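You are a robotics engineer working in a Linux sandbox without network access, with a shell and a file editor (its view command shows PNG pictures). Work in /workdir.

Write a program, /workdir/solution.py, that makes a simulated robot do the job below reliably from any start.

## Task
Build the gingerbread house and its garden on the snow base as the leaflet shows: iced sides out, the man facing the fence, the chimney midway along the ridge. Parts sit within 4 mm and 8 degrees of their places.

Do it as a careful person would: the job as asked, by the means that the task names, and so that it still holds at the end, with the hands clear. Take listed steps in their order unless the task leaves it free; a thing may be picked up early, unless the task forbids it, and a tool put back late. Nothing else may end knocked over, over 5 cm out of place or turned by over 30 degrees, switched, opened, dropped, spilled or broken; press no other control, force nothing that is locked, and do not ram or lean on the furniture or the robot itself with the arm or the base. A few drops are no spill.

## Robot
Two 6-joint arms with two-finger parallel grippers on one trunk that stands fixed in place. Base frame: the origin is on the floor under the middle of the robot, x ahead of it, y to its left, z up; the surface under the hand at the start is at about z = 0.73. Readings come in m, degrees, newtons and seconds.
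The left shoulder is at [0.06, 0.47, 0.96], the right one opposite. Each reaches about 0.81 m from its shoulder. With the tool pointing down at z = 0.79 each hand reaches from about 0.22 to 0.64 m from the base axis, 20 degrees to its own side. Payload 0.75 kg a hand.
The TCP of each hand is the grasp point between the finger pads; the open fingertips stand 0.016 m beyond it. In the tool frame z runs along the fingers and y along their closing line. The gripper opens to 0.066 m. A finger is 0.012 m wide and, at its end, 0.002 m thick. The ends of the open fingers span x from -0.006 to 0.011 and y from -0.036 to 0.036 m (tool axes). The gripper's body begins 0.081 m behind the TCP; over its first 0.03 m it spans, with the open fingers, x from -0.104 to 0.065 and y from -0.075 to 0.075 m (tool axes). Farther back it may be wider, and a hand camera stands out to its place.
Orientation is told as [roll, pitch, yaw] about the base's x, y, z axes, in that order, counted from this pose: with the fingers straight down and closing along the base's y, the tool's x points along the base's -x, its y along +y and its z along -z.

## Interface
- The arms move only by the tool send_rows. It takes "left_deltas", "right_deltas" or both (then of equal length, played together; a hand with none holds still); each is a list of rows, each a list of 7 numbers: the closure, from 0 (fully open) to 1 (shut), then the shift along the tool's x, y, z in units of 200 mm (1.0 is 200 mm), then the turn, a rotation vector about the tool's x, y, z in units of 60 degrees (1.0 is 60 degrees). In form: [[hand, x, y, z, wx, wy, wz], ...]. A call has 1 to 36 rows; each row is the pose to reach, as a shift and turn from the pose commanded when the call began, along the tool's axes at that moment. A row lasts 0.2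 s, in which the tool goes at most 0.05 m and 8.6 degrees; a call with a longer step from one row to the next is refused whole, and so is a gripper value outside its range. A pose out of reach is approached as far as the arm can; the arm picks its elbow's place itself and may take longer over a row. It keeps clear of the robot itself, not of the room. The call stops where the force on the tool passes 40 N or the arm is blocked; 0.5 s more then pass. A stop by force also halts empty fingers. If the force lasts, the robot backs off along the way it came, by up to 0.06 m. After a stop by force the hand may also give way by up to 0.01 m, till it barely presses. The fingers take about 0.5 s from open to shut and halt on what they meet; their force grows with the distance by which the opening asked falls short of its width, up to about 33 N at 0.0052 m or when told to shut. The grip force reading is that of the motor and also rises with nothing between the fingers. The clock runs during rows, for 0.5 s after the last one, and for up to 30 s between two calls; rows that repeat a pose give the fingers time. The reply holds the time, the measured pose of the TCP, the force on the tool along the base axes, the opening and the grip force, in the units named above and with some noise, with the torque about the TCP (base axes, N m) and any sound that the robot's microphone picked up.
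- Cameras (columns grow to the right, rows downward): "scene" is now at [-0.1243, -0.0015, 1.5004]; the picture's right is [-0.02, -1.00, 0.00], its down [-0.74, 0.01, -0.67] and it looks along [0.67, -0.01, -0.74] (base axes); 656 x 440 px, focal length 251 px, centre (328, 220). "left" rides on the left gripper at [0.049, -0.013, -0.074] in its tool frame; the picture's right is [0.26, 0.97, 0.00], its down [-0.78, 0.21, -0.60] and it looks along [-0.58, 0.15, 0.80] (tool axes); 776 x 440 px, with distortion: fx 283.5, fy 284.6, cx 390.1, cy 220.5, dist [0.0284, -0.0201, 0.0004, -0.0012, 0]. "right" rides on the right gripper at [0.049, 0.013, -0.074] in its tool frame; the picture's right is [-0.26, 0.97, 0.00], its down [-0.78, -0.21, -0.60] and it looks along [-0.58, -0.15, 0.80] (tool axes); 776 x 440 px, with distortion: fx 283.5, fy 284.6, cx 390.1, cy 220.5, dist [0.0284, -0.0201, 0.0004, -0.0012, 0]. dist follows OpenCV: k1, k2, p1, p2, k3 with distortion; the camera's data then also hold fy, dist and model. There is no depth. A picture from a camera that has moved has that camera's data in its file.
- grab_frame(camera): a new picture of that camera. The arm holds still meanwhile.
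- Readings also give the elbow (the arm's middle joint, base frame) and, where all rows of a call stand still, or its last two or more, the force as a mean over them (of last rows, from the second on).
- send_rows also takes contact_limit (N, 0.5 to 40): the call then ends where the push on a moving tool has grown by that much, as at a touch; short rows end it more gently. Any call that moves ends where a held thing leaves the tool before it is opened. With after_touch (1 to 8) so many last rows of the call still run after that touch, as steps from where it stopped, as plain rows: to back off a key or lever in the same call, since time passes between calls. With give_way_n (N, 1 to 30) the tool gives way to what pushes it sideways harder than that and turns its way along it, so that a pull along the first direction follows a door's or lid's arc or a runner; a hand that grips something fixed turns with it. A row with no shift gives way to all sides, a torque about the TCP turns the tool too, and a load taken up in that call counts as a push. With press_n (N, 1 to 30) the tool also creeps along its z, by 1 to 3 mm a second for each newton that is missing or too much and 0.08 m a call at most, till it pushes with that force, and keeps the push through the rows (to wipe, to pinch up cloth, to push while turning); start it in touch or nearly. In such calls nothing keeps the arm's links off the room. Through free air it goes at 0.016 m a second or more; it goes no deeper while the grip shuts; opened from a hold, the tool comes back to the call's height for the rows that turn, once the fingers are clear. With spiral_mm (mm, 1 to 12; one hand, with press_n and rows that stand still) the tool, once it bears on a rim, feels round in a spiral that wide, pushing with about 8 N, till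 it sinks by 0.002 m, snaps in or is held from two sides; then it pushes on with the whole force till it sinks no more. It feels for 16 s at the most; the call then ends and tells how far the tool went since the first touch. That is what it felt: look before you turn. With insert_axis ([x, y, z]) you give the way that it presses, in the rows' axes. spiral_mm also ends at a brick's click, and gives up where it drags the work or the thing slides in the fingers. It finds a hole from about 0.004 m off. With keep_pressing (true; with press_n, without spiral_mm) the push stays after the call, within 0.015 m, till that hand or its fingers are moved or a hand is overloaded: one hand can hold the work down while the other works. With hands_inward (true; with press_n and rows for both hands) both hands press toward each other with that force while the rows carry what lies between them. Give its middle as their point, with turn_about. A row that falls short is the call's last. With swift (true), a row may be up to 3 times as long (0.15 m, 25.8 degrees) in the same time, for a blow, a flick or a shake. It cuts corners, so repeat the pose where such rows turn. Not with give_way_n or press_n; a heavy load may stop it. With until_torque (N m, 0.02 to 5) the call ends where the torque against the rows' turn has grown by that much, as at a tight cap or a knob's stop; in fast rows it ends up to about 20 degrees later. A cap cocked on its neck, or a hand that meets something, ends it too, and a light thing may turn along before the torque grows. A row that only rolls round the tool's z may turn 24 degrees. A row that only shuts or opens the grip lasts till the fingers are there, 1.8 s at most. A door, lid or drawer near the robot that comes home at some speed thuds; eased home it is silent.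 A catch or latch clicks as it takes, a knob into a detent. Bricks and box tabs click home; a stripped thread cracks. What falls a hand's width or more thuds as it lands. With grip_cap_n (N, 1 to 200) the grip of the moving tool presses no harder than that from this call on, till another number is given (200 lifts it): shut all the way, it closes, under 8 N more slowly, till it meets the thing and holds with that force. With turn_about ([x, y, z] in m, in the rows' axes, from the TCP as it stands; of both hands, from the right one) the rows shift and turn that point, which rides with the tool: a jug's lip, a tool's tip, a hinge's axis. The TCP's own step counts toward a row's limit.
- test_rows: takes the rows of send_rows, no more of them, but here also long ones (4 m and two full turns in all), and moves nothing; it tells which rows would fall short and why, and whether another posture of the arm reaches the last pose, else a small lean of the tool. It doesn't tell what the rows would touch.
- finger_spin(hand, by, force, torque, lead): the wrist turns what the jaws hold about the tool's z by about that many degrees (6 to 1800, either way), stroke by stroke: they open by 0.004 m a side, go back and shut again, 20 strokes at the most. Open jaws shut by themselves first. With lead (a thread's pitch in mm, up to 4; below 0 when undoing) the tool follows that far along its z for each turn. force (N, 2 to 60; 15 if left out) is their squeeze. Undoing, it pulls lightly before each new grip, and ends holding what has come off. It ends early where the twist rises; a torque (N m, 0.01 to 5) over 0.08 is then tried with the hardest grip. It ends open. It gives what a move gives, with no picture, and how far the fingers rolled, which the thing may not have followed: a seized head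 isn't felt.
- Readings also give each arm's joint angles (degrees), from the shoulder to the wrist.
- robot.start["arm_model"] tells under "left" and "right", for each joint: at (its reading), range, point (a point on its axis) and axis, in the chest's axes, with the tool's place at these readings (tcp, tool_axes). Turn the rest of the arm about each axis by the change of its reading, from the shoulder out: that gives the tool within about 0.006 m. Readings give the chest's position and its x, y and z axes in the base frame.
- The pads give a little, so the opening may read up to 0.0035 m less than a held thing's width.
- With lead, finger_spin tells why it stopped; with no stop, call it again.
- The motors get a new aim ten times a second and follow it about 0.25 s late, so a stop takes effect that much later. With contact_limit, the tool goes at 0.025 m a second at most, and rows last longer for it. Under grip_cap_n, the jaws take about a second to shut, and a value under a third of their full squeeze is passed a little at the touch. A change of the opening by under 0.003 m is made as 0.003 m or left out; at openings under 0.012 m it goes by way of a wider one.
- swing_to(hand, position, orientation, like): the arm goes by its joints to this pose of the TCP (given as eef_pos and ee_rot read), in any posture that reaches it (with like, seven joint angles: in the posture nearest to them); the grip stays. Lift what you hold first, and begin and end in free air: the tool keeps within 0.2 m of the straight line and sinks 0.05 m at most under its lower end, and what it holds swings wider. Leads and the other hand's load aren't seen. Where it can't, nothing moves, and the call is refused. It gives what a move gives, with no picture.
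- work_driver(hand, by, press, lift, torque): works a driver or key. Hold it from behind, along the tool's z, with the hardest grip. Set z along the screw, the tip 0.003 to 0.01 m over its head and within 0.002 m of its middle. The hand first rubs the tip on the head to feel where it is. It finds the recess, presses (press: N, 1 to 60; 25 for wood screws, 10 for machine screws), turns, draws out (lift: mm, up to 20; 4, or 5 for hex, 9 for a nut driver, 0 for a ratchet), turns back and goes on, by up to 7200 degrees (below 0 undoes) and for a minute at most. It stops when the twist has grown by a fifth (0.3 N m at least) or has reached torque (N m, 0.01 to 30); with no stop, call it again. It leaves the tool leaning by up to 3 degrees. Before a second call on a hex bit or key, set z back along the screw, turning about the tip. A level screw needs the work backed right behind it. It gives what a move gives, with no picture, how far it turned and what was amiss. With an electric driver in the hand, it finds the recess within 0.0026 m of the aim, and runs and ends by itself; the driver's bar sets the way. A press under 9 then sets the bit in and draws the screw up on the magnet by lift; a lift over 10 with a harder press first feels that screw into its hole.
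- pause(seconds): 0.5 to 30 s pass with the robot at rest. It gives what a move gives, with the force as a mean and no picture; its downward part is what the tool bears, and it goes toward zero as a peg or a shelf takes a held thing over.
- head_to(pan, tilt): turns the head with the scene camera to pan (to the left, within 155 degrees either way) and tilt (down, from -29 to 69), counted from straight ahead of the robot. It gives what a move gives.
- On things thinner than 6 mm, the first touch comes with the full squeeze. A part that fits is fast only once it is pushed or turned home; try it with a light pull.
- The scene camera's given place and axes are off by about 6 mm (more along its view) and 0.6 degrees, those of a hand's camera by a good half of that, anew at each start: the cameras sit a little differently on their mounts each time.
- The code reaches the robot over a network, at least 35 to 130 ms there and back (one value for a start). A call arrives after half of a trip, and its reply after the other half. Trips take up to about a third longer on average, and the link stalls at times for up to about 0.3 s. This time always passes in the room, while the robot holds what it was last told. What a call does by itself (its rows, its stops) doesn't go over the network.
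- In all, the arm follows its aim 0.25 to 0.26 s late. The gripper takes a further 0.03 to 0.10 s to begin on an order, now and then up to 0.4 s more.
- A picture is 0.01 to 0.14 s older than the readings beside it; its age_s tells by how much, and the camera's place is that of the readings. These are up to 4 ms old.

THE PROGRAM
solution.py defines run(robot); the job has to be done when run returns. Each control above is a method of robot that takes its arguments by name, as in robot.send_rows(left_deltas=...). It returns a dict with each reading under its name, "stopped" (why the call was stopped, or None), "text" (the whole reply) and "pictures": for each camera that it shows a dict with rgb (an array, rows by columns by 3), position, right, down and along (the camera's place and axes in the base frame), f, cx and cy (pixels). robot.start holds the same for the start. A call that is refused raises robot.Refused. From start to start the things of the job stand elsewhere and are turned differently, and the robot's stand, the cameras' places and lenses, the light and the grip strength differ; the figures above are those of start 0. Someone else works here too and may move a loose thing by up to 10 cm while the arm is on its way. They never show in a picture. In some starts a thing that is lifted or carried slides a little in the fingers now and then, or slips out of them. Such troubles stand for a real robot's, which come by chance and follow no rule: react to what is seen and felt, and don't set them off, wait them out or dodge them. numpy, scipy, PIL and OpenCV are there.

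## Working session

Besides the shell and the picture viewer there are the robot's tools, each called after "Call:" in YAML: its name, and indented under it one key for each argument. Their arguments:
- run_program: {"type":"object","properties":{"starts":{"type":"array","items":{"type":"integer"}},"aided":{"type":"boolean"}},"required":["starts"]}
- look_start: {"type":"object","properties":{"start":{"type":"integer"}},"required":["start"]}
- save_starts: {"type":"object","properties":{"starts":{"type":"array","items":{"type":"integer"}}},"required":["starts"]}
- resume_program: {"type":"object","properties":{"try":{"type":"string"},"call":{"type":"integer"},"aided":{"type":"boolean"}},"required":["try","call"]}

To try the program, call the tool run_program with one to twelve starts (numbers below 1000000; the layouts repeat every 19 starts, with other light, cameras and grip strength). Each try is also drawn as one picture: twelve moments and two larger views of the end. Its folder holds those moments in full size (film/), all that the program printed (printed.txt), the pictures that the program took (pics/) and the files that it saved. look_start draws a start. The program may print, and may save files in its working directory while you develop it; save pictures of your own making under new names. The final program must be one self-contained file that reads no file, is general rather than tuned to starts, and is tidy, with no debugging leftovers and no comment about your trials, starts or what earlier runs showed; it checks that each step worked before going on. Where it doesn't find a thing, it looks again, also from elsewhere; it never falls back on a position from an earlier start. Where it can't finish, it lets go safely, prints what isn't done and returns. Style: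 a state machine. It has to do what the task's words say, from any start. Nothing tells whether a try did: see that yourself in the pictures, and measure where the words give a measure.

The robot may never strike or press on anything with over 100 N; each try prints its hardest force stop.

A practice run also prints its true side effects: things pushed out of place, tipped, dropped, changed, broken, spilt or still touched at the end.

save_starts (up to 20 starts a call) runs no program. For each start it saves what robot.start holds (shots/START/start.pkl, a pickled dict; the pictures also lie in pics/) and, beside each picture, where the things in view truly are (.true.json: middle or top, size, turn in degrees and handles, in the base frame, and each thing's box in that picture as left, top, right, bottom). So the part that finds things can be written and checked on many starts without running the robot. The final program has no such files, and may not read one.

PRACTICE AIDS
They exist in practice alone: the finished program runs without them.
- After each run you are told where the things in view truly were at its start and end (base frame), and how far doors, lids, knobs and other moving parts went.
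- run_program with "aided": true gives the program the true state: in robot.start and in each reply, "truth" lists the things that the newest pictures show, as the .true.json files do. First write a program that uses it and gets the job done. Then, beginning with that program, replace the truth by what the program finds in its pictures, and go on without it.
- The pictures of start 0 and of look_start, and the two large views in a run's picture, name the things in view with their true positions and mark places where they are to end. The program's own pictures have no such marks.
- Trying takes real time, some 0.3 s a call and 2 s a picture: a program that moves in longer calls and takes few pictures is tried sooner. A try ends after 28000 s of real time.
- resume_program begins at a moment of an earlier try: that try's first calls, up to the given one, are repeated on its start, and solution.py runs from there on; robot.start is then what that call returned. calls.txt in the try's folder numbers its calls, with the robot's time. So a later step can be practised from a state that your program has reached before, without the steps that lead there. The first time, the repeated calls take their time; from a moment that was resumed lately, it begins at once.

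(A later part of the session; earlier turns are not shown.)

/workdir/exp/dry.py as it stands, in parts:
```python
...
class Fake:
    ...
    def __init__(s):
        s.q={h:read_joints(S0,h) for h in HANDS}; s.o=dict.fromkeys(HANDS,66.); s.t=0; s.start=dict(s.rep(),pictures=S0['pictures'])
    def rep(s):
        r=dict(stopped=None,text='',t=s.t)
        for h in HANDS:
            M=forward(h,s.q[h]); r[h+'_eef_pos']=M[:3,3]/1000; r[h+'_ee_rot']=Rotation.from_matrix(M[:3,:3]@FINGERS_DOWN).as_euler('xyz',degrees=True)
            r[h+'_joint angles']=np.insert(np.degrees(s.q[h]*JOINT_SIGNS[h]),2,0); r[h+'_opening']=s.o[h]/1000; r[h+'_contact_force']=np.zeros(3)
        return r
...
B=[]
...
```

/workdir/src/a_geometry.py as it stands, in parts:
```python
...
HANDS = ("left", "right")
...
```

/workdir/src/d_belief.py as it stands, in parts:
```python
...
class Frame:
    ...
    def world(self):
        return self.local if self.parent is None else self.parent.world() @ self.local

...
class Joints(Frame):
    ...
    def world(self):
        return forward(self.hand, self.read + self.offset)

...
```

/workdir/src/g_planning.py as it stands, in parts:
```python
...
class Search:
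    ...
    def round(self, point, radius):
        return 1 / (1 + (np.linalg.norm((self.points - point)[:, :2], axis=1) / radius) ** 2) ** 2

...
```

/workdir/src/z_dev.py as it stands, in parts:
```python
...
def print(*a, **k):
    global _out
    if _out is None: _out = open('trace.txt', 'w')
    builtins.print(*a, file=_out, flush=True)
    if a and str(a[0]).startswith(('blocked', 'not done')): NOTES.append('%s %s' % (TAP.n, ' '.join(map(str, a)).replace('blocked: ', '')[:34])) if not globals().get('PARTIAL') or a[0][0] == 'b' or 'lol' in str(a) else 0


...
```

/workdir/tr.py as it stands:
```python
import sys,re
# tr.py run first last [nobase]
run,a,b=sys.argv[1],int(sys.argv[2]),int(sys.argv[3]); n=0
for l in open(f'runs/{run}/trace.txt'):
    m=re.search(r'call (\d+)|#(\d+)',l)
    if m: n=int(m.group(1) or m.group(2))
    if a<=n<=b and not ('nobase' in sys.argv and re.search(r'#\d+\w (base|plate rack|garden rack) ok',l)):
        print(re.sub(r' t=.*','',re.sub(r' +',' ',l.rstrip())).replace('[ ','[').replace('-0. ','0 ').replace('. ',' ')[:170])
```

```bash
cd /workdir; timeout 550 python3 exp/dry.py 0 2>&1 | tail -5; grep -c RESULT tmp/trace.txt; grep "RESULT\|blocked\|not done" tmp/trace.txt | cut -c1-80 | tail -20
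```

```text
    ~~~~~~~~~^^^^^^^^^^^^^
  File "/workdir/solution.py", line 1185, in note
    hand.opening, hand.squeeze = reply[name + "_opening"] * 1000, reply[name + "_gripper_force"]
                                                                  ~~~~~^^^^^^^^^^^^^^^^^^^^^^^^^
KeyError: 'left_gripper_force'
16
    RESULT left wall True jams 1 [0. 0.] [0. 0. 0.] true None
    RESULT right wall True jams 1 [0. 0.] [0. 0. 0.] true None
    RESULT back gable True jams 1 [0. 0.] [0. 0. 0.] true None
    RESULT front gable True jams 1 [0. 0.] [0. 0. 0.] true None
    RESULT left roof panel True jams 1 [0. 0.] [0. 0. 0.] true None
    RESULT right roof panel True jams 1 [0. 0.] [0. 0. 0.] true None
    RESULT chimney True jams 1 [0. 0.] [0. 0. 0.] true None
    RESULT left forked tree half True jams 1 [0. 0.] [0. 0. 0.] true None
    RESULT right forked tree half True jams 1 [0. 0.] [0. 0. 0.] true None
    RESULT left pointed tree half True jams 1 [0. 0.] [0. 0. 0.] true None
    RESULT right pointed tree half True jams 1 [0. 0.] [0. 0. 0.] true None
    RESULT left lollipop True jams 1 [0. 0.] [0. 0. 0.] true None
    RESULT right lollipop True jams 1 [0. 0.] [0. 0. 0.] true None
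    RESULT man True jams 1 [0. 0.] [0. 0. 0.] true None
    RESULT left fence True jams 1 [0. 0.] [0. 0. 0.] true None
    RESULT right fence True jams 1 [0. 0.] [0. 0. 0.] true None
```

```bash
cd /workdir; sed -n 20,60p exp/dry.py
```

```text
            if h+'_deltas' in k:
                c=prev=forward(h,s.q[h]); rows=k[h+'_deltas']; s.t+=0.2*len(rows)+.5
                for r in rows:
                    M=c@from_twist(np.array(r[1:])*np.repeat([200,np.radians(60)],3)); d=gap(prev,M); prev=M
                    if d[0]>50 or d[1]>8.6: print('STEP',d)
                    q=backward(h,M)
                    if joint_margin(q)<-4: print('RANGE',h,None if q is None else np.degrees(q).round())
                s.q[h]=q; want=66*(1-r[0])
                if want>0 or s.o[h]>0 and not (B[0].world.hands[h].held): s.o[h]=want
                if want==0 and 'grip_cap_n' in k: s.o[h]=B[0].grasp.width
        return s.rep()
    def head_to(s,**k): return s.rep()
    def pause(s,**k): return s.rep()
    def grab_frame(s,camera):
        p=dict(S0['pictures'][camera])
        if camera!='scene':
            C=forward(camera,s.q[camera])@camera_mount(camera); p.update(position=C[:3,3]/1000,right=C[:3,0],down=C[:3,1],along=C[:3,2])
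        return dict(s.rep(),pictures={camera:p})
B=[]
S.DRY=True
def observe(self,sights,thing,*a,**k): return 20.0
def hunt(self,sights,thing,*a,**k):
    if thing is self.base: self.mat.local=shift(484+dx,32,738); thing.local=shift(-35,-35,16)@turn(Z,yaw)
    return 20.0
World.observe=observe; World.hunt=hunt; World.calibrate=lambda *a: True
World.match=lambda *a: SimpleNamespace(evidence=20.0)
class FakeClues:
    def __init__(s,w,sight): s.view=sight.view; s.camera=sight.camera.world(); s.solids=w.surroundings(sight.camera)
    def blobs(s,c,l): return [(500,B[0].part.centre())]
World.clues=lambda w,sight: FakeClues(w,sight)
LYING=len(sys.argv)>3
def identify(w,part,clues,near):
    if LYING and part.name=='lollipop':
        k=[p for p in w.parts if p.name=='lollipop'].index(part)
        part.settle(w.mat,(shift(185,-330,3.5)@turn(Z,70) if k else shift(140,-225,11.5)@turn(Z,-100))@turn(Y,81),spread(1,1))
    part.strayed=True
    return 20.0
World.identify=identify
old=getattr(S,'dev_setup',lambda b: None)
def setup(b): B.append(b); return old(b)
S.dev_setup=setup
```

```bash
cd /workdir; python3 - <<'E'
s=open('exp/dry.py').read()
s=s.replace("r[h+'_contact_force']=np.zeros(3)","r[h+'_contact_force']=np.zeros(3); r[h+'_gripper_force']=10.0*s.g[h]")
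s=s.replace("s.t=0; s.start","s.t=0; s.g=dict.fromkeys(HANDS,False); s.start")
s=s.replace("""                if want>0 or s.o[h]>0 and not (B[0].world.hands[h].held): s.o[h]=want
                if want==0 and 'grip_cap_n' in k: s.o[h]=B[0].grasp.width
""","""                if 'grip_cap_n' in k: s.o[h]=B[0].world.hands[h].grasp.width; s.g[h]=True
                elif want>s.o[h] or not s.g[h]: s.o[h]=want; s.g[h]=False
""")
open('exp/dry.py','w').write(s)
E
timeout 570 python3 exp/dry.py 0 -117 1 2>&1 | tail -5; grep "RESULT\|blocked\|not done" tmp/trace.txt | cut -c1-60 | tail -20
```

```text
NOTES 465 hand lolli
OFF [] calls 570 t 753.7999999999997 real 32 cpu 33
    RESULT left wall True jams 1 [0. 0.] [0. 0. 0.] true Non
    RESULT right wall True jams 1 [0. 0.] [0. 0. 0.] true No
    RESULT back gable True jams 1 [0. 0.] [0. 0. 0.] true No
    RESULT front gable True jams 1 [0. 0.] [0. 0. 0.] true N
    RESULT left roof panel True jams 1 [0. 0.] [0. 0. 0.] tr
    RESULT right roof panel True jams 1 [0. 0.] [0. 0. 0.] t
    RESULT chimney True jams 1 [0. 0.] [0. 0. 0.] true None
    RESULT left forked tree half True jams 1 [0. 0.] [0. 0. 
    RESULT right forked tree half True jams 1 [0. 0.] [0. 0.
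    RESULT left pointed tree half True jams 1 [0. 0.] [0. 0.
    RESULT right pointed tree half True jams 1 [0. 0.] [0. 0
    RESULT man True jams 1 [0. 0.] [0. 0. 0.] true None
    RESULT right lollipop True jams 0 [0. 0.] [0. 0. 0.] tru
    RESULT left lollipop True jams 0 [0. 0.] [0. 0. 0.] true
    RESULT left fence True jams 1 [0. 0.] [0. 0. 0.] true No
    RESULT right fence True jams 1 [0. 0.] [0. 0. 0.] true N
```

Call:
run_program:
  starts: [1,4,5,6,8,10,11,12,15,16]
  aided: true

```text
start 1: the program ran to its end; ended at 1180 s after 706 calls; force stops 0; side effects: none; picture: runs/044_start1/film.png
truly, at the start (base frame, m): snow base middle [0.52, 0.006, 0.746], turned -64.0 degrees; gingerbread side wall middle [0.407, 0.335, 0.776], turned -90.0 degrees; gingerbread side wall middle [0.459, 0.335, 0.776], turned -90.0 degrees; gingerbread front gable middle [0.667, 0.335, 0.797], turned -90.0 degrees; gingerbread back gable middle [0.615, 0.335, 0.797], turned -90.0 degrees; gingerbread roof panel middle [0.511, 0.335, 0.784], turned -90.0 degrees; gingerbread roof panel middle [0.563, 0.335, 0.784], turned -90.0 degrees; gingerbread chimney middle [0.617, -0.325, 0.773], turned -90.0 degrees; forked tree half middle [0.482, -0.235, 0.771], turned -90.0 degrees; pointed tree half middle [0.547, -0.235, 0.774], turned -90.0 degrees; forked tree half middle [0.482, -0.325, 0.771], turned -90.0 degrees; pointed tree half middle [0.547, -0.325, 0.774], turned -90.0 degrees; gingerbread fence middle [0.417, -0.231, 0.76], turned -90.0 degrees; gingerbread fence middle [0.417, -0.329, 0.76], turned -90.0 degrees; gingerbread man middle [0.612, -0.223, 0.771], turned -90.0 degrees; red lollipop middle [0.689, -0.209, 0.741], turned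 91.0 degrees
truly, at the end (base frame, m): snow base middle [0.458, -0.003, 0.746], turned -41.0 degrees; gingerbread side wall middle [0.447, 0.054, 0.782], turned -131.0 degrees; gingerbread side wall middle [0.515, -0.006, 0.782], turned 49.0 degrees; gingerbread front gable middle [0.454, -0.006, 0.813], turned -41.0 degrees; gingerbread back gable middle [0.507, 0.055, 0.813], turned 139.0 degrees; gingerbread roof panel middle [0.509, 0.001, 0.841], turned 49.0 degrees; gingerbread roof panel middle [0.454, 0.049, 0.841], turned -131.0 degrees; gingerbread chimney middle [0.482, 0.025, 0.89], turned -41.0 degrees; forked tree half middle [0.356, 0.034, 0.776], turned 139.0 degrees; pointed tree half middle [0.356, 0.033, 0.79], turned -131.0 degrees; forked tree half middle [0.508, -0.1, 0.776], turned -42.0 degrees; pointed tree half middle [0.508, -0.1, 0.79], turned -131.0 degrees; gingerbread fence middle [0.437, -0.111, 0.765], turned -41.0 degrees; gingerbread fence middle [0.354, -0.037, 0.765], turned -41.0 degrees; gingerbread man middle [0.397, -0.019, 0.777], turned -42.0 degrees; red lollipop middle [0.585, -0.021, 0.777], turned -80.0 degrees
NOTES 225 right roof j1 BAD; 225 pres roof; 490 hand lolli; 543 left lolli j0 BAD; 583 out of reach; 585 out of reach; 588 out of reach; 590 out of reach; 593 out of reach; 595 out of reach; 598 out of reach; 600 out of reach; 603 out of reach; 605 out of reach; 608 out of reach; 610 out of reach; 613 out of reach; 615 out of reach; 618 out of reach; 620 out of reach; 623 out of reach; 625 out of reach; 628 out of reach; 630 out of reach; 633 out of reach; 635 out of reach; 705 not done: left lollipop
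OFF [] calls 706 t 1180.0 real 1784 cpu 179

start 4: the program ran to its end; ended at 1306 s after 736 calls; force stops 0; side effects: none; picture: runs/044_start4/film.png
truly, at the start (base frame, m): snow base middle [0.471, 0.028, 0.746], turned -131.0 degrees; gingerbread side wall middle [0.407, 0.335, 0.776], turned -90.0 degrees; gingerbread side wall middle [0.459, 0.335, 0.776], turned -90.0 degrees; gingerbread front gable middle [0.667, 0.335, 0.797], turned -90.0 degrees; gingerbread back gable middle [0.615, 0.335, 0.797], turned -90.0 degrees; gingerbread roof panel middle [0.511, 0.335, 0.784], turned -90.0 degrees; gingerbread roof panel middle [0.563, 0.335, 0.784], turned -90.0 degrees; gingerbread chimney middle [0.617, -0.325, 0.773], turned -90.0 degrees; forked tree half middle [0.482, -0.235, 0.771], turned -90.0 degrees; pointed tree half middle [0.547, -0.235, 0.774], turned -90.0 degrees; forked tree half middle [0.482, -0.325, 0.771], turned -90.0 degrees; pointed tree half middle [0.547, -0.325, 0.774], turned -90.0 degrees; gingerbread fence middle [0.417, -0.231, 0.76], turned -90.0 degrees; gingerbread fence middle [0.417, -0.329, 0.76], turned -90.0 degrees; gingerbread man middle [0.612, -0.223, 0.771], turned -90.0 degrees; red lollipop middle [0.679, -0.315, 0.772], turned -90.0 degrees
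truly, at the end (base frame, m): snow base middle [0.459, 0.005, 0.746], turned -39.0 degrees; gingerbread side wall middle [0.516, 0.005, 0.782], turned 51.0 degrees; gingerbread side wall middle [0.446, 0.061, 0.782], turned -129.0 degrees; gingerbread front gable middle [0.456, 0.002, 0.813], turned -39.0 degrees; gingerbread back gable middle [0.506, 0.064, 0.813], turned -39.0 degrees; gingerbread roof panel middle [0.453, 0.056, 0.841], turned -129.0 degrees; gingerbread roof panel middle [0.509, 0.01, 0.841], turned 51.0 degrees; gingerbread chimney middle [0.481, 0.033, 0.89], turned -39.0 degrees; forked tree half middle [0.355, 0.038, 0.776], turned 141.0 degrees; pointed tree half middle [0.355, 0.037, 0.79], turned -129.0 degrees; forked tree half middle [0.515, -0.09, 0.776], turned 141.0 degrees; pointed tree half middle [0.515, -0.09, 0.79], turned -129.0 degrees; gingerbread fence middle [0.443, -0.104, 0.765], turned -39.0 degrees; gingerbread fence middle [0.356, -0.033, 0.765], turned -39.0 degrees; gingerbread man middle [0.399, -0.013, 0.777], turned -40.0 degrees; red lollipop middle [0.587, -0.008, 0.777], turned -76.0 degrees
NOTES 111 surv back ; 140 note back ; 294 right roof j1 BAD; 294 pres roof; 588 hand lolli; 603 hand lolli; 726 right fenc j3
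OFF [] calls 736 t 1306.3 real 2127 cpu 183

start 5: the program ran to its end; ended at 1231 s after 772 calls; force stops 1, the hardest at 46 N; side effects: none; picture: runs/044_start5/film.png
truly, at the start (base frame, m): snow base middle [0.412, -0.055, 0.746], turned 6.0 degrees; gingerbread side wall middle [0.357, 0.335, 0.776], turned -90.0 degrees; gingerbread side wall middle [0.409, 0.335, 0.776], turned -90.0 degrees; gingerbread front gable middle [0.617, 0.335, 0.797], turned -90.0 degrees; gingerbread back gable middle [0.565, 0.335, 0.797], turned -90.0 degrees; gingerbread roof panel middle [0.461, 0.335, 0.784], turned -90.0 degrees; gingerbread roof panel middle [0.513, 0.335, 0.784], turned -90.0 degrees; gingerbread chimney middle [0.567, -0.325, 0.773], turned -90.0 degrees; forked tree half middle [0.432, -0.235, 0.771], turned -90.0 degrees; pointed tree half middle [0.497, -0.235, 0.774], turned -90.0 degrees; forked tree half middle [0.432, -0.325, 0.771], turned -90.0 degrees; pointed tree half middle [0.497, -0.325, 0.774], turned -90.0 degrees; gingerbread fence middle [0.367, -0.231, 0.76], turned -90.0 degrees; gingerbread fence middle [0.367, -0.329, 0.76], turned -90.0 degrees; gingerbread man middle [0.562, -0.223, 0.771], turned -90.0 degrees; red lollipop middle [0.629, -0.315, 0.772], turned -90.0 degrees
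truly, at the end (base frame, m): snow base middle [0.431, -0.004, 0.746], turned -42.0 degrees; gingerbread side wall middle [0.487, -0.008, 0.782], turned 48.0 degrees; gingerbread side wall middle [0.421, 0.053, 0.782], turned -132.0 degrees; gingerbread front gable middle [0.427, -0.007, 0.813], turned -42.0 degrees; gingerbread back gable middle [0.481, 0.052, 0.813], turned 138.0 degrees; gingerbread roof panel middle [0.427, 0.047, 0.841], turned -132.0 degrees; gingerbread roof panel middle [0.481, -0.001, 0.841], turned 48.0 degrees; gingerbread chimney middle [0.454, 0.023, 0.89], turned -42.0 degrees; forked tree half middle [0.329, 0.036, 0.776], turned -42.0 degrees; pointed tree half middle [0.33, 0.036, 0.79], turned -133.0 degrees; forked tree half middle [0.48, -0.102, 0.776], turned -42.0 degrees; pointed tree half middle [0.479, -0.101, 0.79], turned -132.0 degrees; gingerbread fence middle [0.325, -0.036, 0.765], turned -42.0 degrees; gingerbread fence middle [0.409, -0.112, 0.765], turned -42.0 degrees; gingerbread man middle [0.369, -0.018, 0.777], turned -42.0 degrees; red lollipop middle [0.557, -0.025, 0.777], turned -30.0 degrees
NOTES 258 stopped in row 4 (left hand): the ; 544 hand lolli; 603 left lolli j0 BAD; 638 left lolli j0 BAD; 734 left fence j3
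OFF [] calls 772 t 1230.5 real 2070 cpu 147

start 6: the program ran to its end; ended at 1245 s after 817 calls; force stops 0; side effects: none; picture: runs/044_start6/film.png
truly, at the start (base frame, m): snow base middle [0.371, 0.117, 0.746], turned -88.0 degrees; gingerbread side wall middle [0.357, 0.335, 0.776], turned -90.0 degrees; gingerbread side wall middle [0.409, 0.335, 0.776], turned -90.0 degrees; gingerbread front gable middle [0.617, 0.335, 0.797], turned -90.0 degrees; gingerbread back gable middle [0.565, 0.335, 0.797], turned -90.0 degrees; gingerbread roof panel middle [0.461, 0.335, 0.784], turned -90.0 degrees; gingerbread roof panel middle [0.513, 0.335, 0.784], turned -90.0 degrees; gingerbread chimney middle [0.567, -0.325, 0.773], turned -90.0 degrees; forked tree half middle [0.432, -0.235, 0.771], turned -90.0 degrees; pointed tree half middle [0.497, -0.235, 0.774], turned -90.0 degrees; forked tree half middle [0.432, -0.325, 0.771], turned -90.0 degrees; pointed tree half middle [0.497, -0.325, 0.774], turned -90.0 degrees; gingerbread fence middle [0.367, -0.231, 0.76], turned -90.0 degrees; gingerbread fence middle [0.367, -0.329, 0.76], turned -90.0 degrees; gingerbread man middle [0.562, -0.223, 0.771], turned -90.0 degrees; red lollipop middle [0.629, -0.315, 0.772], turned -90.0 degrees
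truly, at the end (base frame, m): snow base middle [0.435, -0.005, 0.746], turned -42.0 degrees; gingerbread side wall middle [0.492, -0.009, 0.782], turned 48.0 degrees; gingerbread side wall middle [0.425, 0.051, 0.782], turned -132.0 degrees; gingerbread front gable middle [0.431, -0.009, 0.813], turned -42.0 degrees; gingerbread back gable middle [0.485, 0.051, 0.813], turned 138.0 degrees; gingerbread roof panel middle [0.431, 0.045, 0.841], turned -132.0 degrees; gingerbread roof panel middle [0.485, -0.003, 0.841], turned 48.0 degrees; gingerbread chimney middle [0.458, 0.021, 0.89], turned -42.0 degrees; forked tree half middle [0.333, 0.032, 0.776], turned -42.0 degrees; pointed tree half middle [0.333, 0.033, 0.79], turned 48.0 degrees; forked tree half middle [0.484, -0.103, 0.776], turned 138.0 degrees; pointed tree half middle [0.484, -0.102, 0.79], turned -132.0 degrees; gingerbread fence middle [0.415, -0.114, 0.765], turned -42.0 degrees; gingerbread fence middle [0.331, -0.04, 0.765], turned -42.0 degrees; gingerbread man middle [0.374, -0.021, 0.777], turned -42.0 degrees; red lollipop middle [0.562, -0.025, 0.777], turned -107.0 degrees
NOTES 118 thud; 118 note back ; 138 hand back ; 152 hand back ; 587 right loll j0 BAD; 622 right loll j0 BAD; 668 hand lolli; 683 hand lolli
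OFF [] calls 817 t 1245.1 real 2076 cpu 179

start 8: the program ran to its end; ended at 1098 s after 732 calls; force stops 0; side effects: none; picture: runs/044_start8/film.png
truly, at the start (base frame, m): snow base middle [0.489, 0.014, 0.746], turned -22.0 degrees; gingerbread side wall middle [0.357, 0.335, 0.776], turned -90.0 degrees; gingerbread side wall middle [0.409, 0.335, 0.776], turned -90.0 degrees; gingerbread front gable middle [0.617, 0.335, 0.797], turned -90.0 degrees; gingerbread back gable middle [0.565, 0.335, 0.797], turned -90.0 degrees; gingerbread roof panel middle [0.461, 0.335, 0.784], turned -90.0 degrees; gingerbread roof panel middle [0.513, 0.335, 0.784], turned -90.0 degrees; gingerbread chimney middle [0.567, -0.325, 0.773], turned -90.0 degrees; forked tree half middle [0.432, -0.235, 0.771], turned -90.0 degrees; pointed tree half middle [0.497, -0.235, 0.774], turned -90.0 degrees; forked tree half middle [0.432, -0.325, 0.771], turned -90.0 degrees; pointed tree half middle [0.497, -0.325, 0.774], turned -90.0 degrees; gingerbread fence middle [0.367, -0.231, 0.76], turned -90.0 degrees; gingerbread fence middle [0.367, -0.329, 0.76], turned -90.0 degrees; gingerbread man middle [0.562, -0.223, 0.771], turned -90.0 degrees; red lollipop middle [0.629, -0.315, 0.772], turned -90.0 degrees
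truly, at the end (base frame, m): snow base middle [0.435, 0.002, 0.746], turned -40.0 degrees; gingerbread side wall middle [0.491, 0.001, 0.782], turned 50.0 degrees; gingerbread side wall middle [0.423, 0.059, 0.782], turned -131.0 degrees; gingerbread front gable middle [0.431, -0.001, 0.813], turned -40.0 degrees; gingerbread back gable middle [0.482, 0.06, 0.813], turned 140.0 degrees; gingerbread roof panel middle [0.429, 0.054, 0.841], turned -130.0 degrees; gingerbread roof panel middle [0.485, 0.007, 0.841], turned 50.0 degrees; gingerbread chimney middle [0.457, 0.03, 0.89], turned -40.0 degrees; forked tree half middle [0.331, 0.038, 0.776], turned 140.0 degrees; pointed tree half middle [0.485, -0.094, 0.79], turned -131.0 degrees; forked tree half middle [0.486, -0.094, 0.776], turned -41.0 degrees; pointed tree half middle [0.332, 0.038, 0.79], turned -130.0 degrees; gingerbread fence middle [0.33, -0.033, 0.765], turned -40.0 degrees; gingerbread fence middle [0.415, -0.106, 0.765], turned -40.0 degrees; gingerbread man middle [0.374, -0.014, 0.777], turned -41.0 degrees; red lollipop middle [0.397, 0.125, 0.777], turned -3.0 degrees
NOTES 593 left lolli j0 BAD
OFF [] calls 732 t 1097.9 real 1859 cpu 154

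start 10: the program ran to its end; ended at 1361 s after 798 calls; force stops 0; side effects: none; picture: runs/044_start10/film.png
truly, at the start (base frame, m): snow base middle [0.434, 0.023, 0.746], turned -25.0 degrees; gingerbread side wall middle [0.357, 0.335, 0.776], turned -90.0 degrees; gingerbread side wall middle [0.409, 0.335, 0.776], turned -90.0 degrees; gingerbread front gable middle [0.617, 0.335, 0.797], turned -90.0 degrees; gingerbread back gable middle [0.565, 0.335, 0.797], turned -90.0 degrees; gingerbread roof panel middle [0.461, 0.335, 0.784], turned -90.0 degrees; gingerbread roof panel middle [0.513, 0.335, 0.784], turned -90.0 degrees; gingerbread chimney middle [0.567, -0.325, 0.773], turned -90.0 degrees; forked tree half middle [0.432, -0.235, 0.771], turned -90.0 degrees; pointed tree half middle [0.497, -0.235, 0.774], turned -90.0 degrees; forked tree half middle [0.432, -0.325, 0.771], turned -90.0 degrees; pointed tree half middle [0.497, -0.325, 0.774], turned -90.0 degrees; gingerbread fence middle [0.367, -0.231, 0.76], turned -90.0 degrees; gingerbread fence middle [0.367, -0.329, 0.76], turned -90.0 degrees; gingerbread man middle [0.562, -0.223, 0.771], turned -90.0 degrees; red lollipop middle [0.629, -0.315, 0.772], turned -90.0 degrees
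truly, at the end (base frame, m): snow base middle [0.441, 0.001, 0.746], turned -40.0 degrees; gingerbread side wall middle [0.429, 0.058, 0.782], turned -131.0 degrees; gingerbread side wall middle [0.497, -0.002, 0.782], turned 49.0 degrees; gingerbread front gable middle [0.437, -0.002, 0.814], turned -41.0 degrees; gingerbread back gable middle [0.489, 0.058, 0.814], turned 139.0 degrees; gingerbread roof panel middle [0.435, 0.052, 0.841], turned -131.0 degrees; gingerbread roof panel middle [0.49, 0.004, 0.841], turned 49.0 degrees; gingerbread chimney middle [0.464, 0.029, 0.89], turned -41.0 degrees; forked tree half middle [0.337, 0.037, 0.776], turned 139.0 degrees; pointed tree half middle [0.337, 0.038, 0.79], turned -130.0 degrees; forked tree half middle [0.492, -0.094, 0.776], turned -40.0 degrees; pointed tree half middle [0.493, -0.093, 0.79], turned -131.0 degrees; gingerbread fence middle [0.421, -0.107, 0.765], turned -41.0 degrees; gingerbread fence middle [0.336, -0.035, 0.765], turned -40.0 degrees; gingerbread man middle [0.38, -0.015, 0.777], turned -39.0 degrees; red lollipop middle [0.568, -0.015, 0.777], turned -97.0 degrees
NOTES 552 hand lolli; 568 hand lolli; 714 hand man
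OFF [] calls 798 t 1360.5 real 2289 cpu 188

start 11: the program ran to its end; ended at 1198 s after 766 calls; force stops 0; side effects: none; picture: runs/044_start11/film.png
truly, at the start (base frame, m): snow base middle [0.449, 0.089, 0.746], turned -38.0 degrees; gingerbread side wall middle [0.357, 0.335, 0.776], turned -90.0 degrees; gingerbread side wall middle [0.409, 0.335, 0.776], turned -90.0 degrees; gingerbread front gable middle [0.617, 0.335, 0.797], turned -90.0 degrees; gingerbread back gable middle [0.565, 0.335, 0.797], turned -90.0 degrees; gingerbread roof panel middle [0.461, 0.335, 0.784], turned -90.0 degrees; gingerbread roof panel middle [0.513, 0.335, 0.784], turned -90.0 degrees; gingerbread chimney middle [0.567, -0.325, 0.773], turned -90.0 degrees; forked tree half middle [0.432, -0.235, 0.771], turned -90.0 degrees; pointed tree half middle [0.497, -0.235, 0.774], turned -90.0 degrees; forked tree half middle [0.432, -0.325, 0.771], turned -90.0 degrees; pointed tree half middle [0.497, -0.325, 0.774], turned -90.0 degrees; gingerbread fence middle [0.367, -0.231, 0.76], turned -90.0 degrees; gingerbread fence middle [0.367, -0.329, 0.76], turned -90.0 degrees; gingerbread man middle [0.562, -0.223, 0.771], turned -90.0 degrees; red lollipop middle [0.644, -0.148, 0.741], turned -108.0 degrees
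truly, at the end (base frame, m): snow base middle [0.436, 0.001, 0.746], turned -40.0 degrees; gingerbread side wall middle [0.423, 0.057, 0.782], turned -130.0 degrees; gingerbread side wall middle [0.493, 0.0, 0.782], turned 50.0 degrees; gingerbread front gable middle [0.432, -0.002, 0.813], turned -40.0 degrees; gingerbread back gable middle [0.483, 0.059, 0.813], turned 140.0 degrees; gingerbread roof panel middle [0.43, 0.052, 0.841], turned -130.0 degrees; gingerbread roof panel middle [0.486, 0.005, 0.841], turned 50.0 degrees; gingerbread chimney middle [0.459, 0.03, 0.89], turned -40.0 degrees; forked tree half middle [0.489, -0.094, 0.776], turned -41.0 degrees; pointed tree half middle [0.49, -0.094, 0.79], turned -129.0 degrees; forked tree half middle [0.332, 0.036, 0.776], turned 140.0 degrees; pointed tree half middle [0.332, 0.036, 0.79], turned -130.0 degrees; gingerbread fence middle [0.419, -0.107, 0.765], turned -40.0 degrees; gingerbread fence middle [0.333, -0.037, 0.765], turned -40.0 degrees; gingerbread man middle [0.375, -0.016, 0.777], turned -40.0 degrees; red lollipop middle [0.562, -0.014, 0.777], turned -121.0 degrees
NOTES 244 right roof j1 BAD; 244 pres roof; 542 right loll j0 BAD; 592 right loll j0 BAD; 647 hand lolli
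OFF [] calls 766 t 1198.1 real 2030 cpu 162

start 12: the program ran to its end; ended at 1161 s after 801 calls; force stops 0; side effects: none; picture: runs/044_start12/film.png
truly, at the start (base frame, m): snow base middle [0.444, 0.048, 0.746], turned -80.0 degrees; gingerbread side wall middle [0.357, 0.335, 0.776], turned -90.0 degrees; gingerbread side wall middle [0.409, 0.335, 0.776], turned -90.0 degrees; gingerbread front gable middle [0.617, 0.335, 0.797], turned -90.0 degrees; gingerbread back gable middle [0.565, 0.335, 0.797], turned -90.0 degrees; gingerbread roof panel middle [0.461, 0.335, 0.784], turned -90.0 degrees; gingerbread roof panel middle [0.513, 0.335, 0.784], turned -90.0 degrees; gingerbread chimney middle [0.567, -0.325, 0.773], turned -90.0 degrees; forked tree half middle [0.432, -0.235, 0.771], turned -90.0 degrees; pointed tree half middle [0.497, -0.235, 0.774], turned -90.0 degrees; forked tree half middle [0.432, -0.325, 0.771], turned -90.0 degrees; pointed tree half middle [0.497, -0.325, 0.774], turned -90.0 degrees; gingerbread fence middle [0.367, -0.231, 0.76], turned -90.0 degrees; gingerbread fence middle [0.367, -0.329, 0.76], turned -90.0 degrees; gingerbread man middle [0.562, -0.223, 0.771], turned -90.0 degrees; red lollipop middle [0.629, -0.315, 0.772], turned -90.0 degrees
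truly, at the end (base frame, m): snow base middle [0.435, -0.003, 0.746], turned -41.0 degrees; gingerbread side wall middle [0.491, -0.006, 0.782], turned 49.0 degrees; gingerbread side wall middle [0.423, 0.053, 0.782], turned -131.0 degrees; gingerbread front gable middle [0.43, -0.006, 0.813], turned -41.0 degrees; gingerbread back gable middle [0.483, 0.054, 0.813], turned 139.0 degrees; gingerbread roof panel middle [0.429, 0.048, 0.841], turned -131.0 degrees; gingerbread roof panel middle [0.483, 0.0, 0.841], turned 49.0 degrees; gingerbread chimney middle [0.456, 0.024, 0.89], turned -41.0 degrees; forked tree half middle [0.485, -0.099, 0.776], turned -41.0 degrees; pointed tree half middle [0.331, 0.034, 0.79], turned -131.0 degrees; forked tree half middle [0.332, 0.034, 0.776], turned 139.0 degrees; pointed tree half middle [0.484, -0.099, 0.79], turned -131.0 degrees; gingerbread fence middle [0.33, -0.037, 0.765], turned -41.0 degrees; gingerbread fence middle [0.415, -0.111, 0.765], turned -41.0 degrees; gingerbread man middle [0.373, -0.018, 0.777], turned -41.0 degrees; red lollipop middle [0.562, -0.02, 0.777], turned -69.0 degrees
NOTES 525 right loll j0 BAD; 579 right loll j0 BAD; 613 right loll j0 BAD; 664 hand lolli
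OFF [] calls 801 t 1161.1 real 2038 cpu 161

start 15: the program ran to its end; ended at 1298 s after 816 calls; force stops 0; side effects: none; picture: runs/044_start15/film.png
truly, at the start (base frame, m): snow base middle [0.401, 0.109, 0.746], turned -90.0 degrees; gingerbread side wall middle [0.257, 0.335, 0.776], turned -90.0 degrees; gingerbread side wall middle [0.309, 0.335, 0.776], turned -90.0 degrees; gingerbread front gable middle [0.517, 0.335, 0.797], turned -90.0 degrees; gingerbread back gable middle [0.465, 0.335, 0.797], turned -90.0 degrees; gingerbread roof panel middle [0.361, 0.335, 0.784], turned -90.0 degrees; gingerbread roof panel middle [0.413, 0.335, 0.784], turned -90.0 degrees; gingerbread chimney middle [0.467, -0.325, 0.773], turned -90.0 degrees; forked tree half middle [0.332, -0.235, 0.771], turned -90.0 degrees; pointed tree half middle [0.397, -0.235, 0.774], turned -90.0 degrees; forked tree half middle [0.332, -0.325, 0.771], turned -90.0 degrees; pointed tree half middle [0.397, -0.325, 0.774], turned -90.0 degrees; gingerbread fence middle [0.267, -0.231, 0.76], turned -90.0 degrees; gingerbread fence middle [0.267, -0.329, 0.76], turned -90.0 degrees; gingerbread man middle [0.462, -0.223, 0.771], turned -90.0 degrees; red lollipop middle [0.514, -0.342, 0.749], turned 13.0 degrees
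truly, at the end (base frame, m): snow base middle [0.441, -0.002, 0.746], turned -42.0 degrees; gingerbread side wall middle [0.43, 0.055, 0.782], turned -132.0 degrees; gingerbread side wall middle [0.498, -0.005, 0.782], turned 48.0 degrees; gingerbread front gable middle [0.437, -0.004, 0.813], turned -42.0 degrees; gingerbread back gable middle [0.49, 0.055, 0.813], turned 138.0 degrees; gingerbread roof panel middle [0.491, 0.001, 0.841], turned 48.0 degrees; gingerbread roof panel middle [0.437, 0.05, 0.841], turned -132.0 degrees; gingerbread chimney middle [0.463, 0.025, 0.89], turned 138.0 degrees; forked tree half middle [0.338, 0.035, 0.776], turned 138.0 degrees; pointed tree half middle [0.339, 0.034, 0.79], turned -131.0 degrees; forked tree half middle [0.491, -0.1, 0.776], turned 138.0 degrees; pointed tree half middle [0.491, -0.101, 0.79], turned 48.0 degrees; gingerbread fence middle [0.419, -0.109, 0.765], turned -42.0 degrees; gingerbread fence middle [0.337, -0.035, 0.765], turned -42.0 degrees; gingerbread man middle [0.38, -0.017, 0.777], turned -41.0 degrees; red lollipop middle [0.568, -0.02, 0.777], turned 123.0 degrees
NOTES 214 note roof; 495 hand lolli; 509 hand lolli; 557 right loll j0 BAD; 603 right loll j0 BAD; 645 hand lolli; 660 hand lolli; 706 left lolli j0 BAD
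OFF [] calls 816 t 1298.0 real 2148 cpu 189

start 16: the program ran to its end; ended at 1251 s after 866 calls; force stops 0; side effects: none; picture: runs/044_start16/film.png
truly, at the start (base frame, m): snow base middle [0.419, 0.002, 0.746], turned -128.0 degrees; gingerbread side wall middle [0.356, 0.334, 0.776], turned -90.0 degrees; gingerbread side wall middle [0.408, 0.334, 0.776], turned -90.0 degrees; gingerbread front gable middle [0.616, 0.335, 0.797], turned -90.0 degrees; gingerbread back gable middle [0.564, 0.335, 0.797], turned -90.0 degrees; gingerbread roof panel middle [0.46, 0.334, 0.784], turned -90.0 degrees; gingerbread roof panel middle [0.512, 0.335, 0.784], turned -90.0 degrees; gingerbread chimney middle [0.569, -0.325, 0.773], turned -90.0 degrees; forked tree half middle [0.433, -0.236, 0.771], turned -90.0 degrees; pointed tree half middle [0.498, -0.236, 0.774], turned -90.0 degrees; forked tree half middle [0.434, -0.326, 0.771], turned -90.0 degrees; pointed tree half middle [0.499, -0.326, 0.774], turned -90.0 degrees; gingerbread fence middle [0.368, -0.232, 0.76], turned -90.0 degrees; gingerbread fence middle [0.369, -0.33, 0.76], turned -90.0 degrees; gingerbread man middle [0.563, -0.223, 0.771], turned -90.0 degrees; red lollipop middle [0.649, -0.311, 0.759], turned 86.0 degrees
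truly, at the end (base frame, m): snow base middle [0.43, 0.001, 0.746], turned -41.0 degrees; gingerbread side wall middle [0.487, -0.002, 0.782], turned 49.0 degrees; gingerbread side wall middle [0.419, 0.057, 0.782], turned -131.0 degrees; gingerbread front gable middle [0.426, -0.003, 0.813], turned -41.0 degrees; gingerbread back gable middle [0.479, 0.058, 0.813], turned 139.0 degrees; gingerbread roof panel middle [0.425, 0.052, 0.841], turned -131.0 degrees; gingerbread roof panel middle [0.48, 0.003, 0.841], turned 49.0 degrees; gingerbread chimney middle [0.453, 0.028, 0.89], turned -41.0 degrees; forked tree half middle [0.328, 0.037, 0.776], turned -40.0 degrees; pointed tree half middle [0.328, 0.037, 0.79], turned -131.0 degrees; forked tree half middle [0.481, -0.096, 0.776], turned -41.0 degrees; pointed tree half middle [0.48, -0.097, 0.79], turned 49.0 degrees; gingerbread fence middle [0.411, -0.107, 0.765], turned -41.0 degrees; gingerbread fence middle [0.326, -0.035, 0.765], turned -41.0 degrees; gingerbread man middle [0.368, -0.015, 0.777], turned -41.0 degrees; red lollipop middle [0.558, -0.016, 0.777], turned 30.0 degrees
NOTES 517 right loll j0 BAD; 552 right loll j0 BAD; 593 right loll j0 BAD; 638 hand lolli; 653 hand lolli; 818 right loll j0 BAD
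OFF [] calls 866 t 1250.6 real 2171 cpu 173
```

```bash
cd /workdir; cat > fin.py <<'E'
import sys,glob,re,numpy as np
for d in sorted(glob.glob(f'runs/{sys.argv[1]}_start*')):
    T=open(d+'/trace.txt').read(); worst=[]
    for m in re.finditer(r'FINAL (.*?) \[(.*)\]',T):
        e=np.array(m[2].split(),float)
        if np.linalg.norm(e[:3])<60: worst.append((round(np.linalg.norm(e[:3]),1),m[1][:12],round(max(abs(e[3]),abs(e[4]-45*('roof' in m[1]))),0)))
    r=re.findall(r'    errors (.*)',T); lol=[x[1:] for x in eval(r[-1]) if 'lol' in x[0]] if r else None
    print(d[9:],'dist',max(worst)[:2],'ang',max((w[2],w[1]) for w in worst),'lol',lol)
E
python3 fin.py 044 | sed 's/np.float64//g'; python3 tr.py 044_start1 538 592 | cut -c1-170; python3 tr.py 044_start5 250 266 | cut -c1-220
```

```text
start1 dist ((3.0), 'left roof pa') ang ((1.0), 'right forked') lol [(0.9, 0.4), (423.6, 92.8)]
start10 dist ((2.8), 'left roof pa') ang ((1.0), 'right wall') lol [(1.1, 0.3), (0.8, 0.4)]
start11 dist ((2.8), 'left roof pa') ang ((4.0), 'right lollip') lol [(2.3, 3.1), (1.1, 0.1)]
start12 dist ((3.4), 'left roof pa') ang ((0.0), 'right wall') lol [(0.9, 0.3), (0.6, 0.4)]
start15 dist ((3.3), 'left roof pa') ang ((1.0), 'man') lol [(1.0, 0.4), (2.1, 4.8)]
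start16 dist ((2.7), 'left roof pa') ang ((1.0), 'left forked ') lol [(1.0, 0.3), (0.8, 0.5)]
start4 dist ((2.4), 'left roof pa') ang ((1.0), 'man') lol [(0.8, 0.2), (1.1, 0.2)]
start5 dist ((2.6), 'left roof pa') ang ((1.0), 'left pointed') lol [(0.8, 0.6), (0.2, 0.9)]
start6 dist ((2.2), 'right fence') ang ((0.0), 'right wall') lol [(0.6, 1.4), (0.7, 0.4)]
start8 dist ((3.6), 'left roof pa') ang ((1.0), 'right pointe') lol [(0.8, 0.3), (0.8, 0.2)]
 base ok | #538l e57 q0.93 s137 z2.1 d0.9/0.4 | #539r e64 q0.95 s170 z0.5 d0.2/0.0
 lollipop ok | #538l e23 q0.80 s28 z0.6 d0.1/0.2 | #539r e5 q0.63 s8 z0.3 d0.1/0.1
 seat #539 [0.8 -0.4 0.4 -0.3 -1.4 1.3]
 nudge #539 0 [0.4 -0.4] [0.4 -0.4]
RELEASE [left lollipop] call 539
 snug ball [0.1 0.5 1.6] tip [-0.6 -0.7] hop [-1.2 -1.6 -1.1] x [-0.8 0.4] bias [0 0.]
INSPECT [left lollipop] call 541
 base ok | #542l e56 q0.91 s147 z1.7 d0.4/0.2 | #543r e63 q0.93 s172 z0.4 d0.1/0.0
 lollipop ok | #542l e22 q0.93 s21 z0.7 d2.6/4.0 | #543r e13 q0.74 s16 z1.2 d3.0/4.1
 RESULT left lollipop False jams 0 [3 4.1] [-2.8 -0.7 0.5] true [-2.7 -0.6 0.6 0 6 ]
CHOOSE [left lollipop] call 543
 grasp right [3.5 0.9 10 163.1 21.5 -59.4] 1.3 final [418.4 123.1 776.2]
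APPROACH [right lollipop] call 543
 base ok | #546r e32 q0.91 s39 z1.0 d0.6/0.2
 lollipop ok | #546r e26 q0.88 s28 z1.8 d0.2/1.0
 base ok | #548r e38 q0.94 s47 z0.8 d0.3/0.2
 lollipop ok | #548r e28 q0.84 s35 z1.0 d0.1/0.5
GRIP [right lollipop] call 548
 lollipop ok | #553r e31 q0.84 s48 z0.9 d0.8/0.7
 held [-0.9 0.1 0.4 -0.4 -0.8 0.6] 20.8
STEER [right lollipop] call 553
BRING [right lollipop] call 553
POST [right lollipop] call 555
 base ok | #558l e51 q0.97 s84 z1.8 d2.1/0.4 | #559r e31 q0.92 s36 z0.7 d0.6/0.1
 lollipop ok | #558l e19 q0.93 s16 z1.2 d0.9/0.3 | #559r e40 q0.94 s45 z0.6 d0.2/0.2
 held [-1 0.2 0.6 -0.2 -0.7 0.6] 20.8
ALIGN [right lollipop] call 559
 base ok | #561l e52 q0.96 s81 z0.8 d0.4/0.1 | #562r e42 q0.95 s50 z0.6 d0.3/0.1
 lollipop ok | #561l e14 q0.86 s13 z0.8 d0.2/0.2 | #562r e37 q0.89 s46 z0.4 d0.1/0.2
 seat #563 [0.7 -0.1 12.2 -0.1 0 0 ] [-1.3, -0.9, 1.5]
 nudge #566 3 [-0.4 1 ] [-0.6 0 ]
 seat #569 [1.4 -0.3 4.7 0.1 -0.2 0.3] [-5.6, -3.7, 1.0]
 held [-1 0.2 0.7 -0.1 -0.6 0.7] 20.8
BALANCE [right lollipop] call 569
 seat #569 [1.4 -0.3 4.7 0.1 -0.2 0.3] [-5.6, -3.7, 1.0]
 nudge #571 1 [-1.5 1.1] [-0.3 0.7]
 seat #571 [1 -0.3 3 -0.2 -0.3 0 ] [-0.3, 0.7, -0.6]
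 nudge #572 0 [-0.7 0.3] [-0.7 0.3]
 seat #572 [0.9 0.3 1.9 -0.1 -0.2 0 ] [0.3, 0.5, 1.6]
 nudge #575 2 [-1.6 -0.2] [-0.4 0.3]
 seat #575 [0.8 -0.4 1 -0.5 -0.3 -0.4] [-1.2, -0.6, -0.2]
 base ok | #576l e53 q0.98 s79 z1.1 d0.5/0.1 | #577r e38 q0.92 s49 z1.3 d0.5/0.1
 lollipop ok | #576l e12 q0.85 s10 z0.6 d0.1/0.5 | #577r e30 q0.82 s39 z1.0 d0.3/0.4
 seat #577 [1 -0.4 0.7 -0.7 0.2 -0.4]
 nudge #578 1 [-0.9 0.8] [-0.1 -0.2]
RELEASE [right lollipop] call 578
 snug ball [0.2 0 2.8] tip [-0.7 0.7] hop [-0.4 0.4 0.4] x [0 -0.8] bias [0 0.]
INSPECT [right lollipop] call 580
 base ok | #581l e54 q0.97 s80 z0.7 d0.2/0.1 | #582r e33 q0.90 s40 z0.6 d0.2/0.1
 lollipop ok | #581l e17 q0.87 s16 z1.6 d0.9/0.8 | #582r e29 q0.90 s34 z0.7 d0.7/1.0
 RESULT right lollipop True jams 0 [0.7 0.2] [-0.3 0 0.7] true [-0.3 -0.3 0.6 0 0 ]
CHOOSE [right lollipop] call 582
 grasp right [-1.2 -9.4 -10.3 -39.9 -59.8 -145.9] 5.5 [689.5 -207.8 740 ]
APPROACH [left lollipop] call 582
blocked: out of reach
BACK_OFF [left lollipop] call 583
CHOOSE [left lollipop] call 585
 grasp right [-1.2 -9.4 -10.3 -39.9 -59.8 -145.9] 5.5 [689.5 -207.8 740 ]
APPROACH [left lollipop] call 585
blocked: out of reach
BACK_OFF [left lollipop] call 585
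CHOOSE [left lollipop] call 587
 grasp right [-1.2 -9.4 -10.3 -39.9 -59.8 -145.9] 5.5 [689.5 -207.8 740 ]
APPROACH [left lollipop] call 587
blocked: out of reach
BACK_OFF [left lollipop] call 588
CHOOSE [left lollipop] call 590
 grasp right [-1.2 -9.4 -10.3 -39.9 -59.8 -145.9] 5.5 [689.5 -207.8 740 ]
APPROACH [left lollipop] call 590
blocked: out of reach
BACK_OFF [left lollipop] call 590
CHOOSE [left lollipop] call 592
 grasp right [-1.2 -9.4 -10.3 -39.9 -59.8 -145.9] 5.5 [689.5 -207.8 740 ]
APPROACH [left lollipop] call 592
blocked: out of reach
 base ok | #253r e48 q0.87 s125 z0.6 d0.7/0.2
 base ok | #255r e46 q0.82 s135 z1.3 d0.4/0.2
 STOP 258 stopped in row 4 (left hand): the force on the tool passed its limit at 46 N (the readings are from after the stop); the commanded pose is now the measured one
blocked: stopped in row 4 (left hand): the force on the tool passed its limit at 46 N (the readings are from after the stop); the commanded pose is now the measured one
BACK_OFF [chimney] call 258
CHOOSE [chimney] call 260
SLIDE_BASE [chimney] call 260
 base ok | #264l e31 q0.83 s85 z2.8 d3.2/0.2
 base ok | #266l e34 q0.87 s52 z1.1 d0.5/0.1
```

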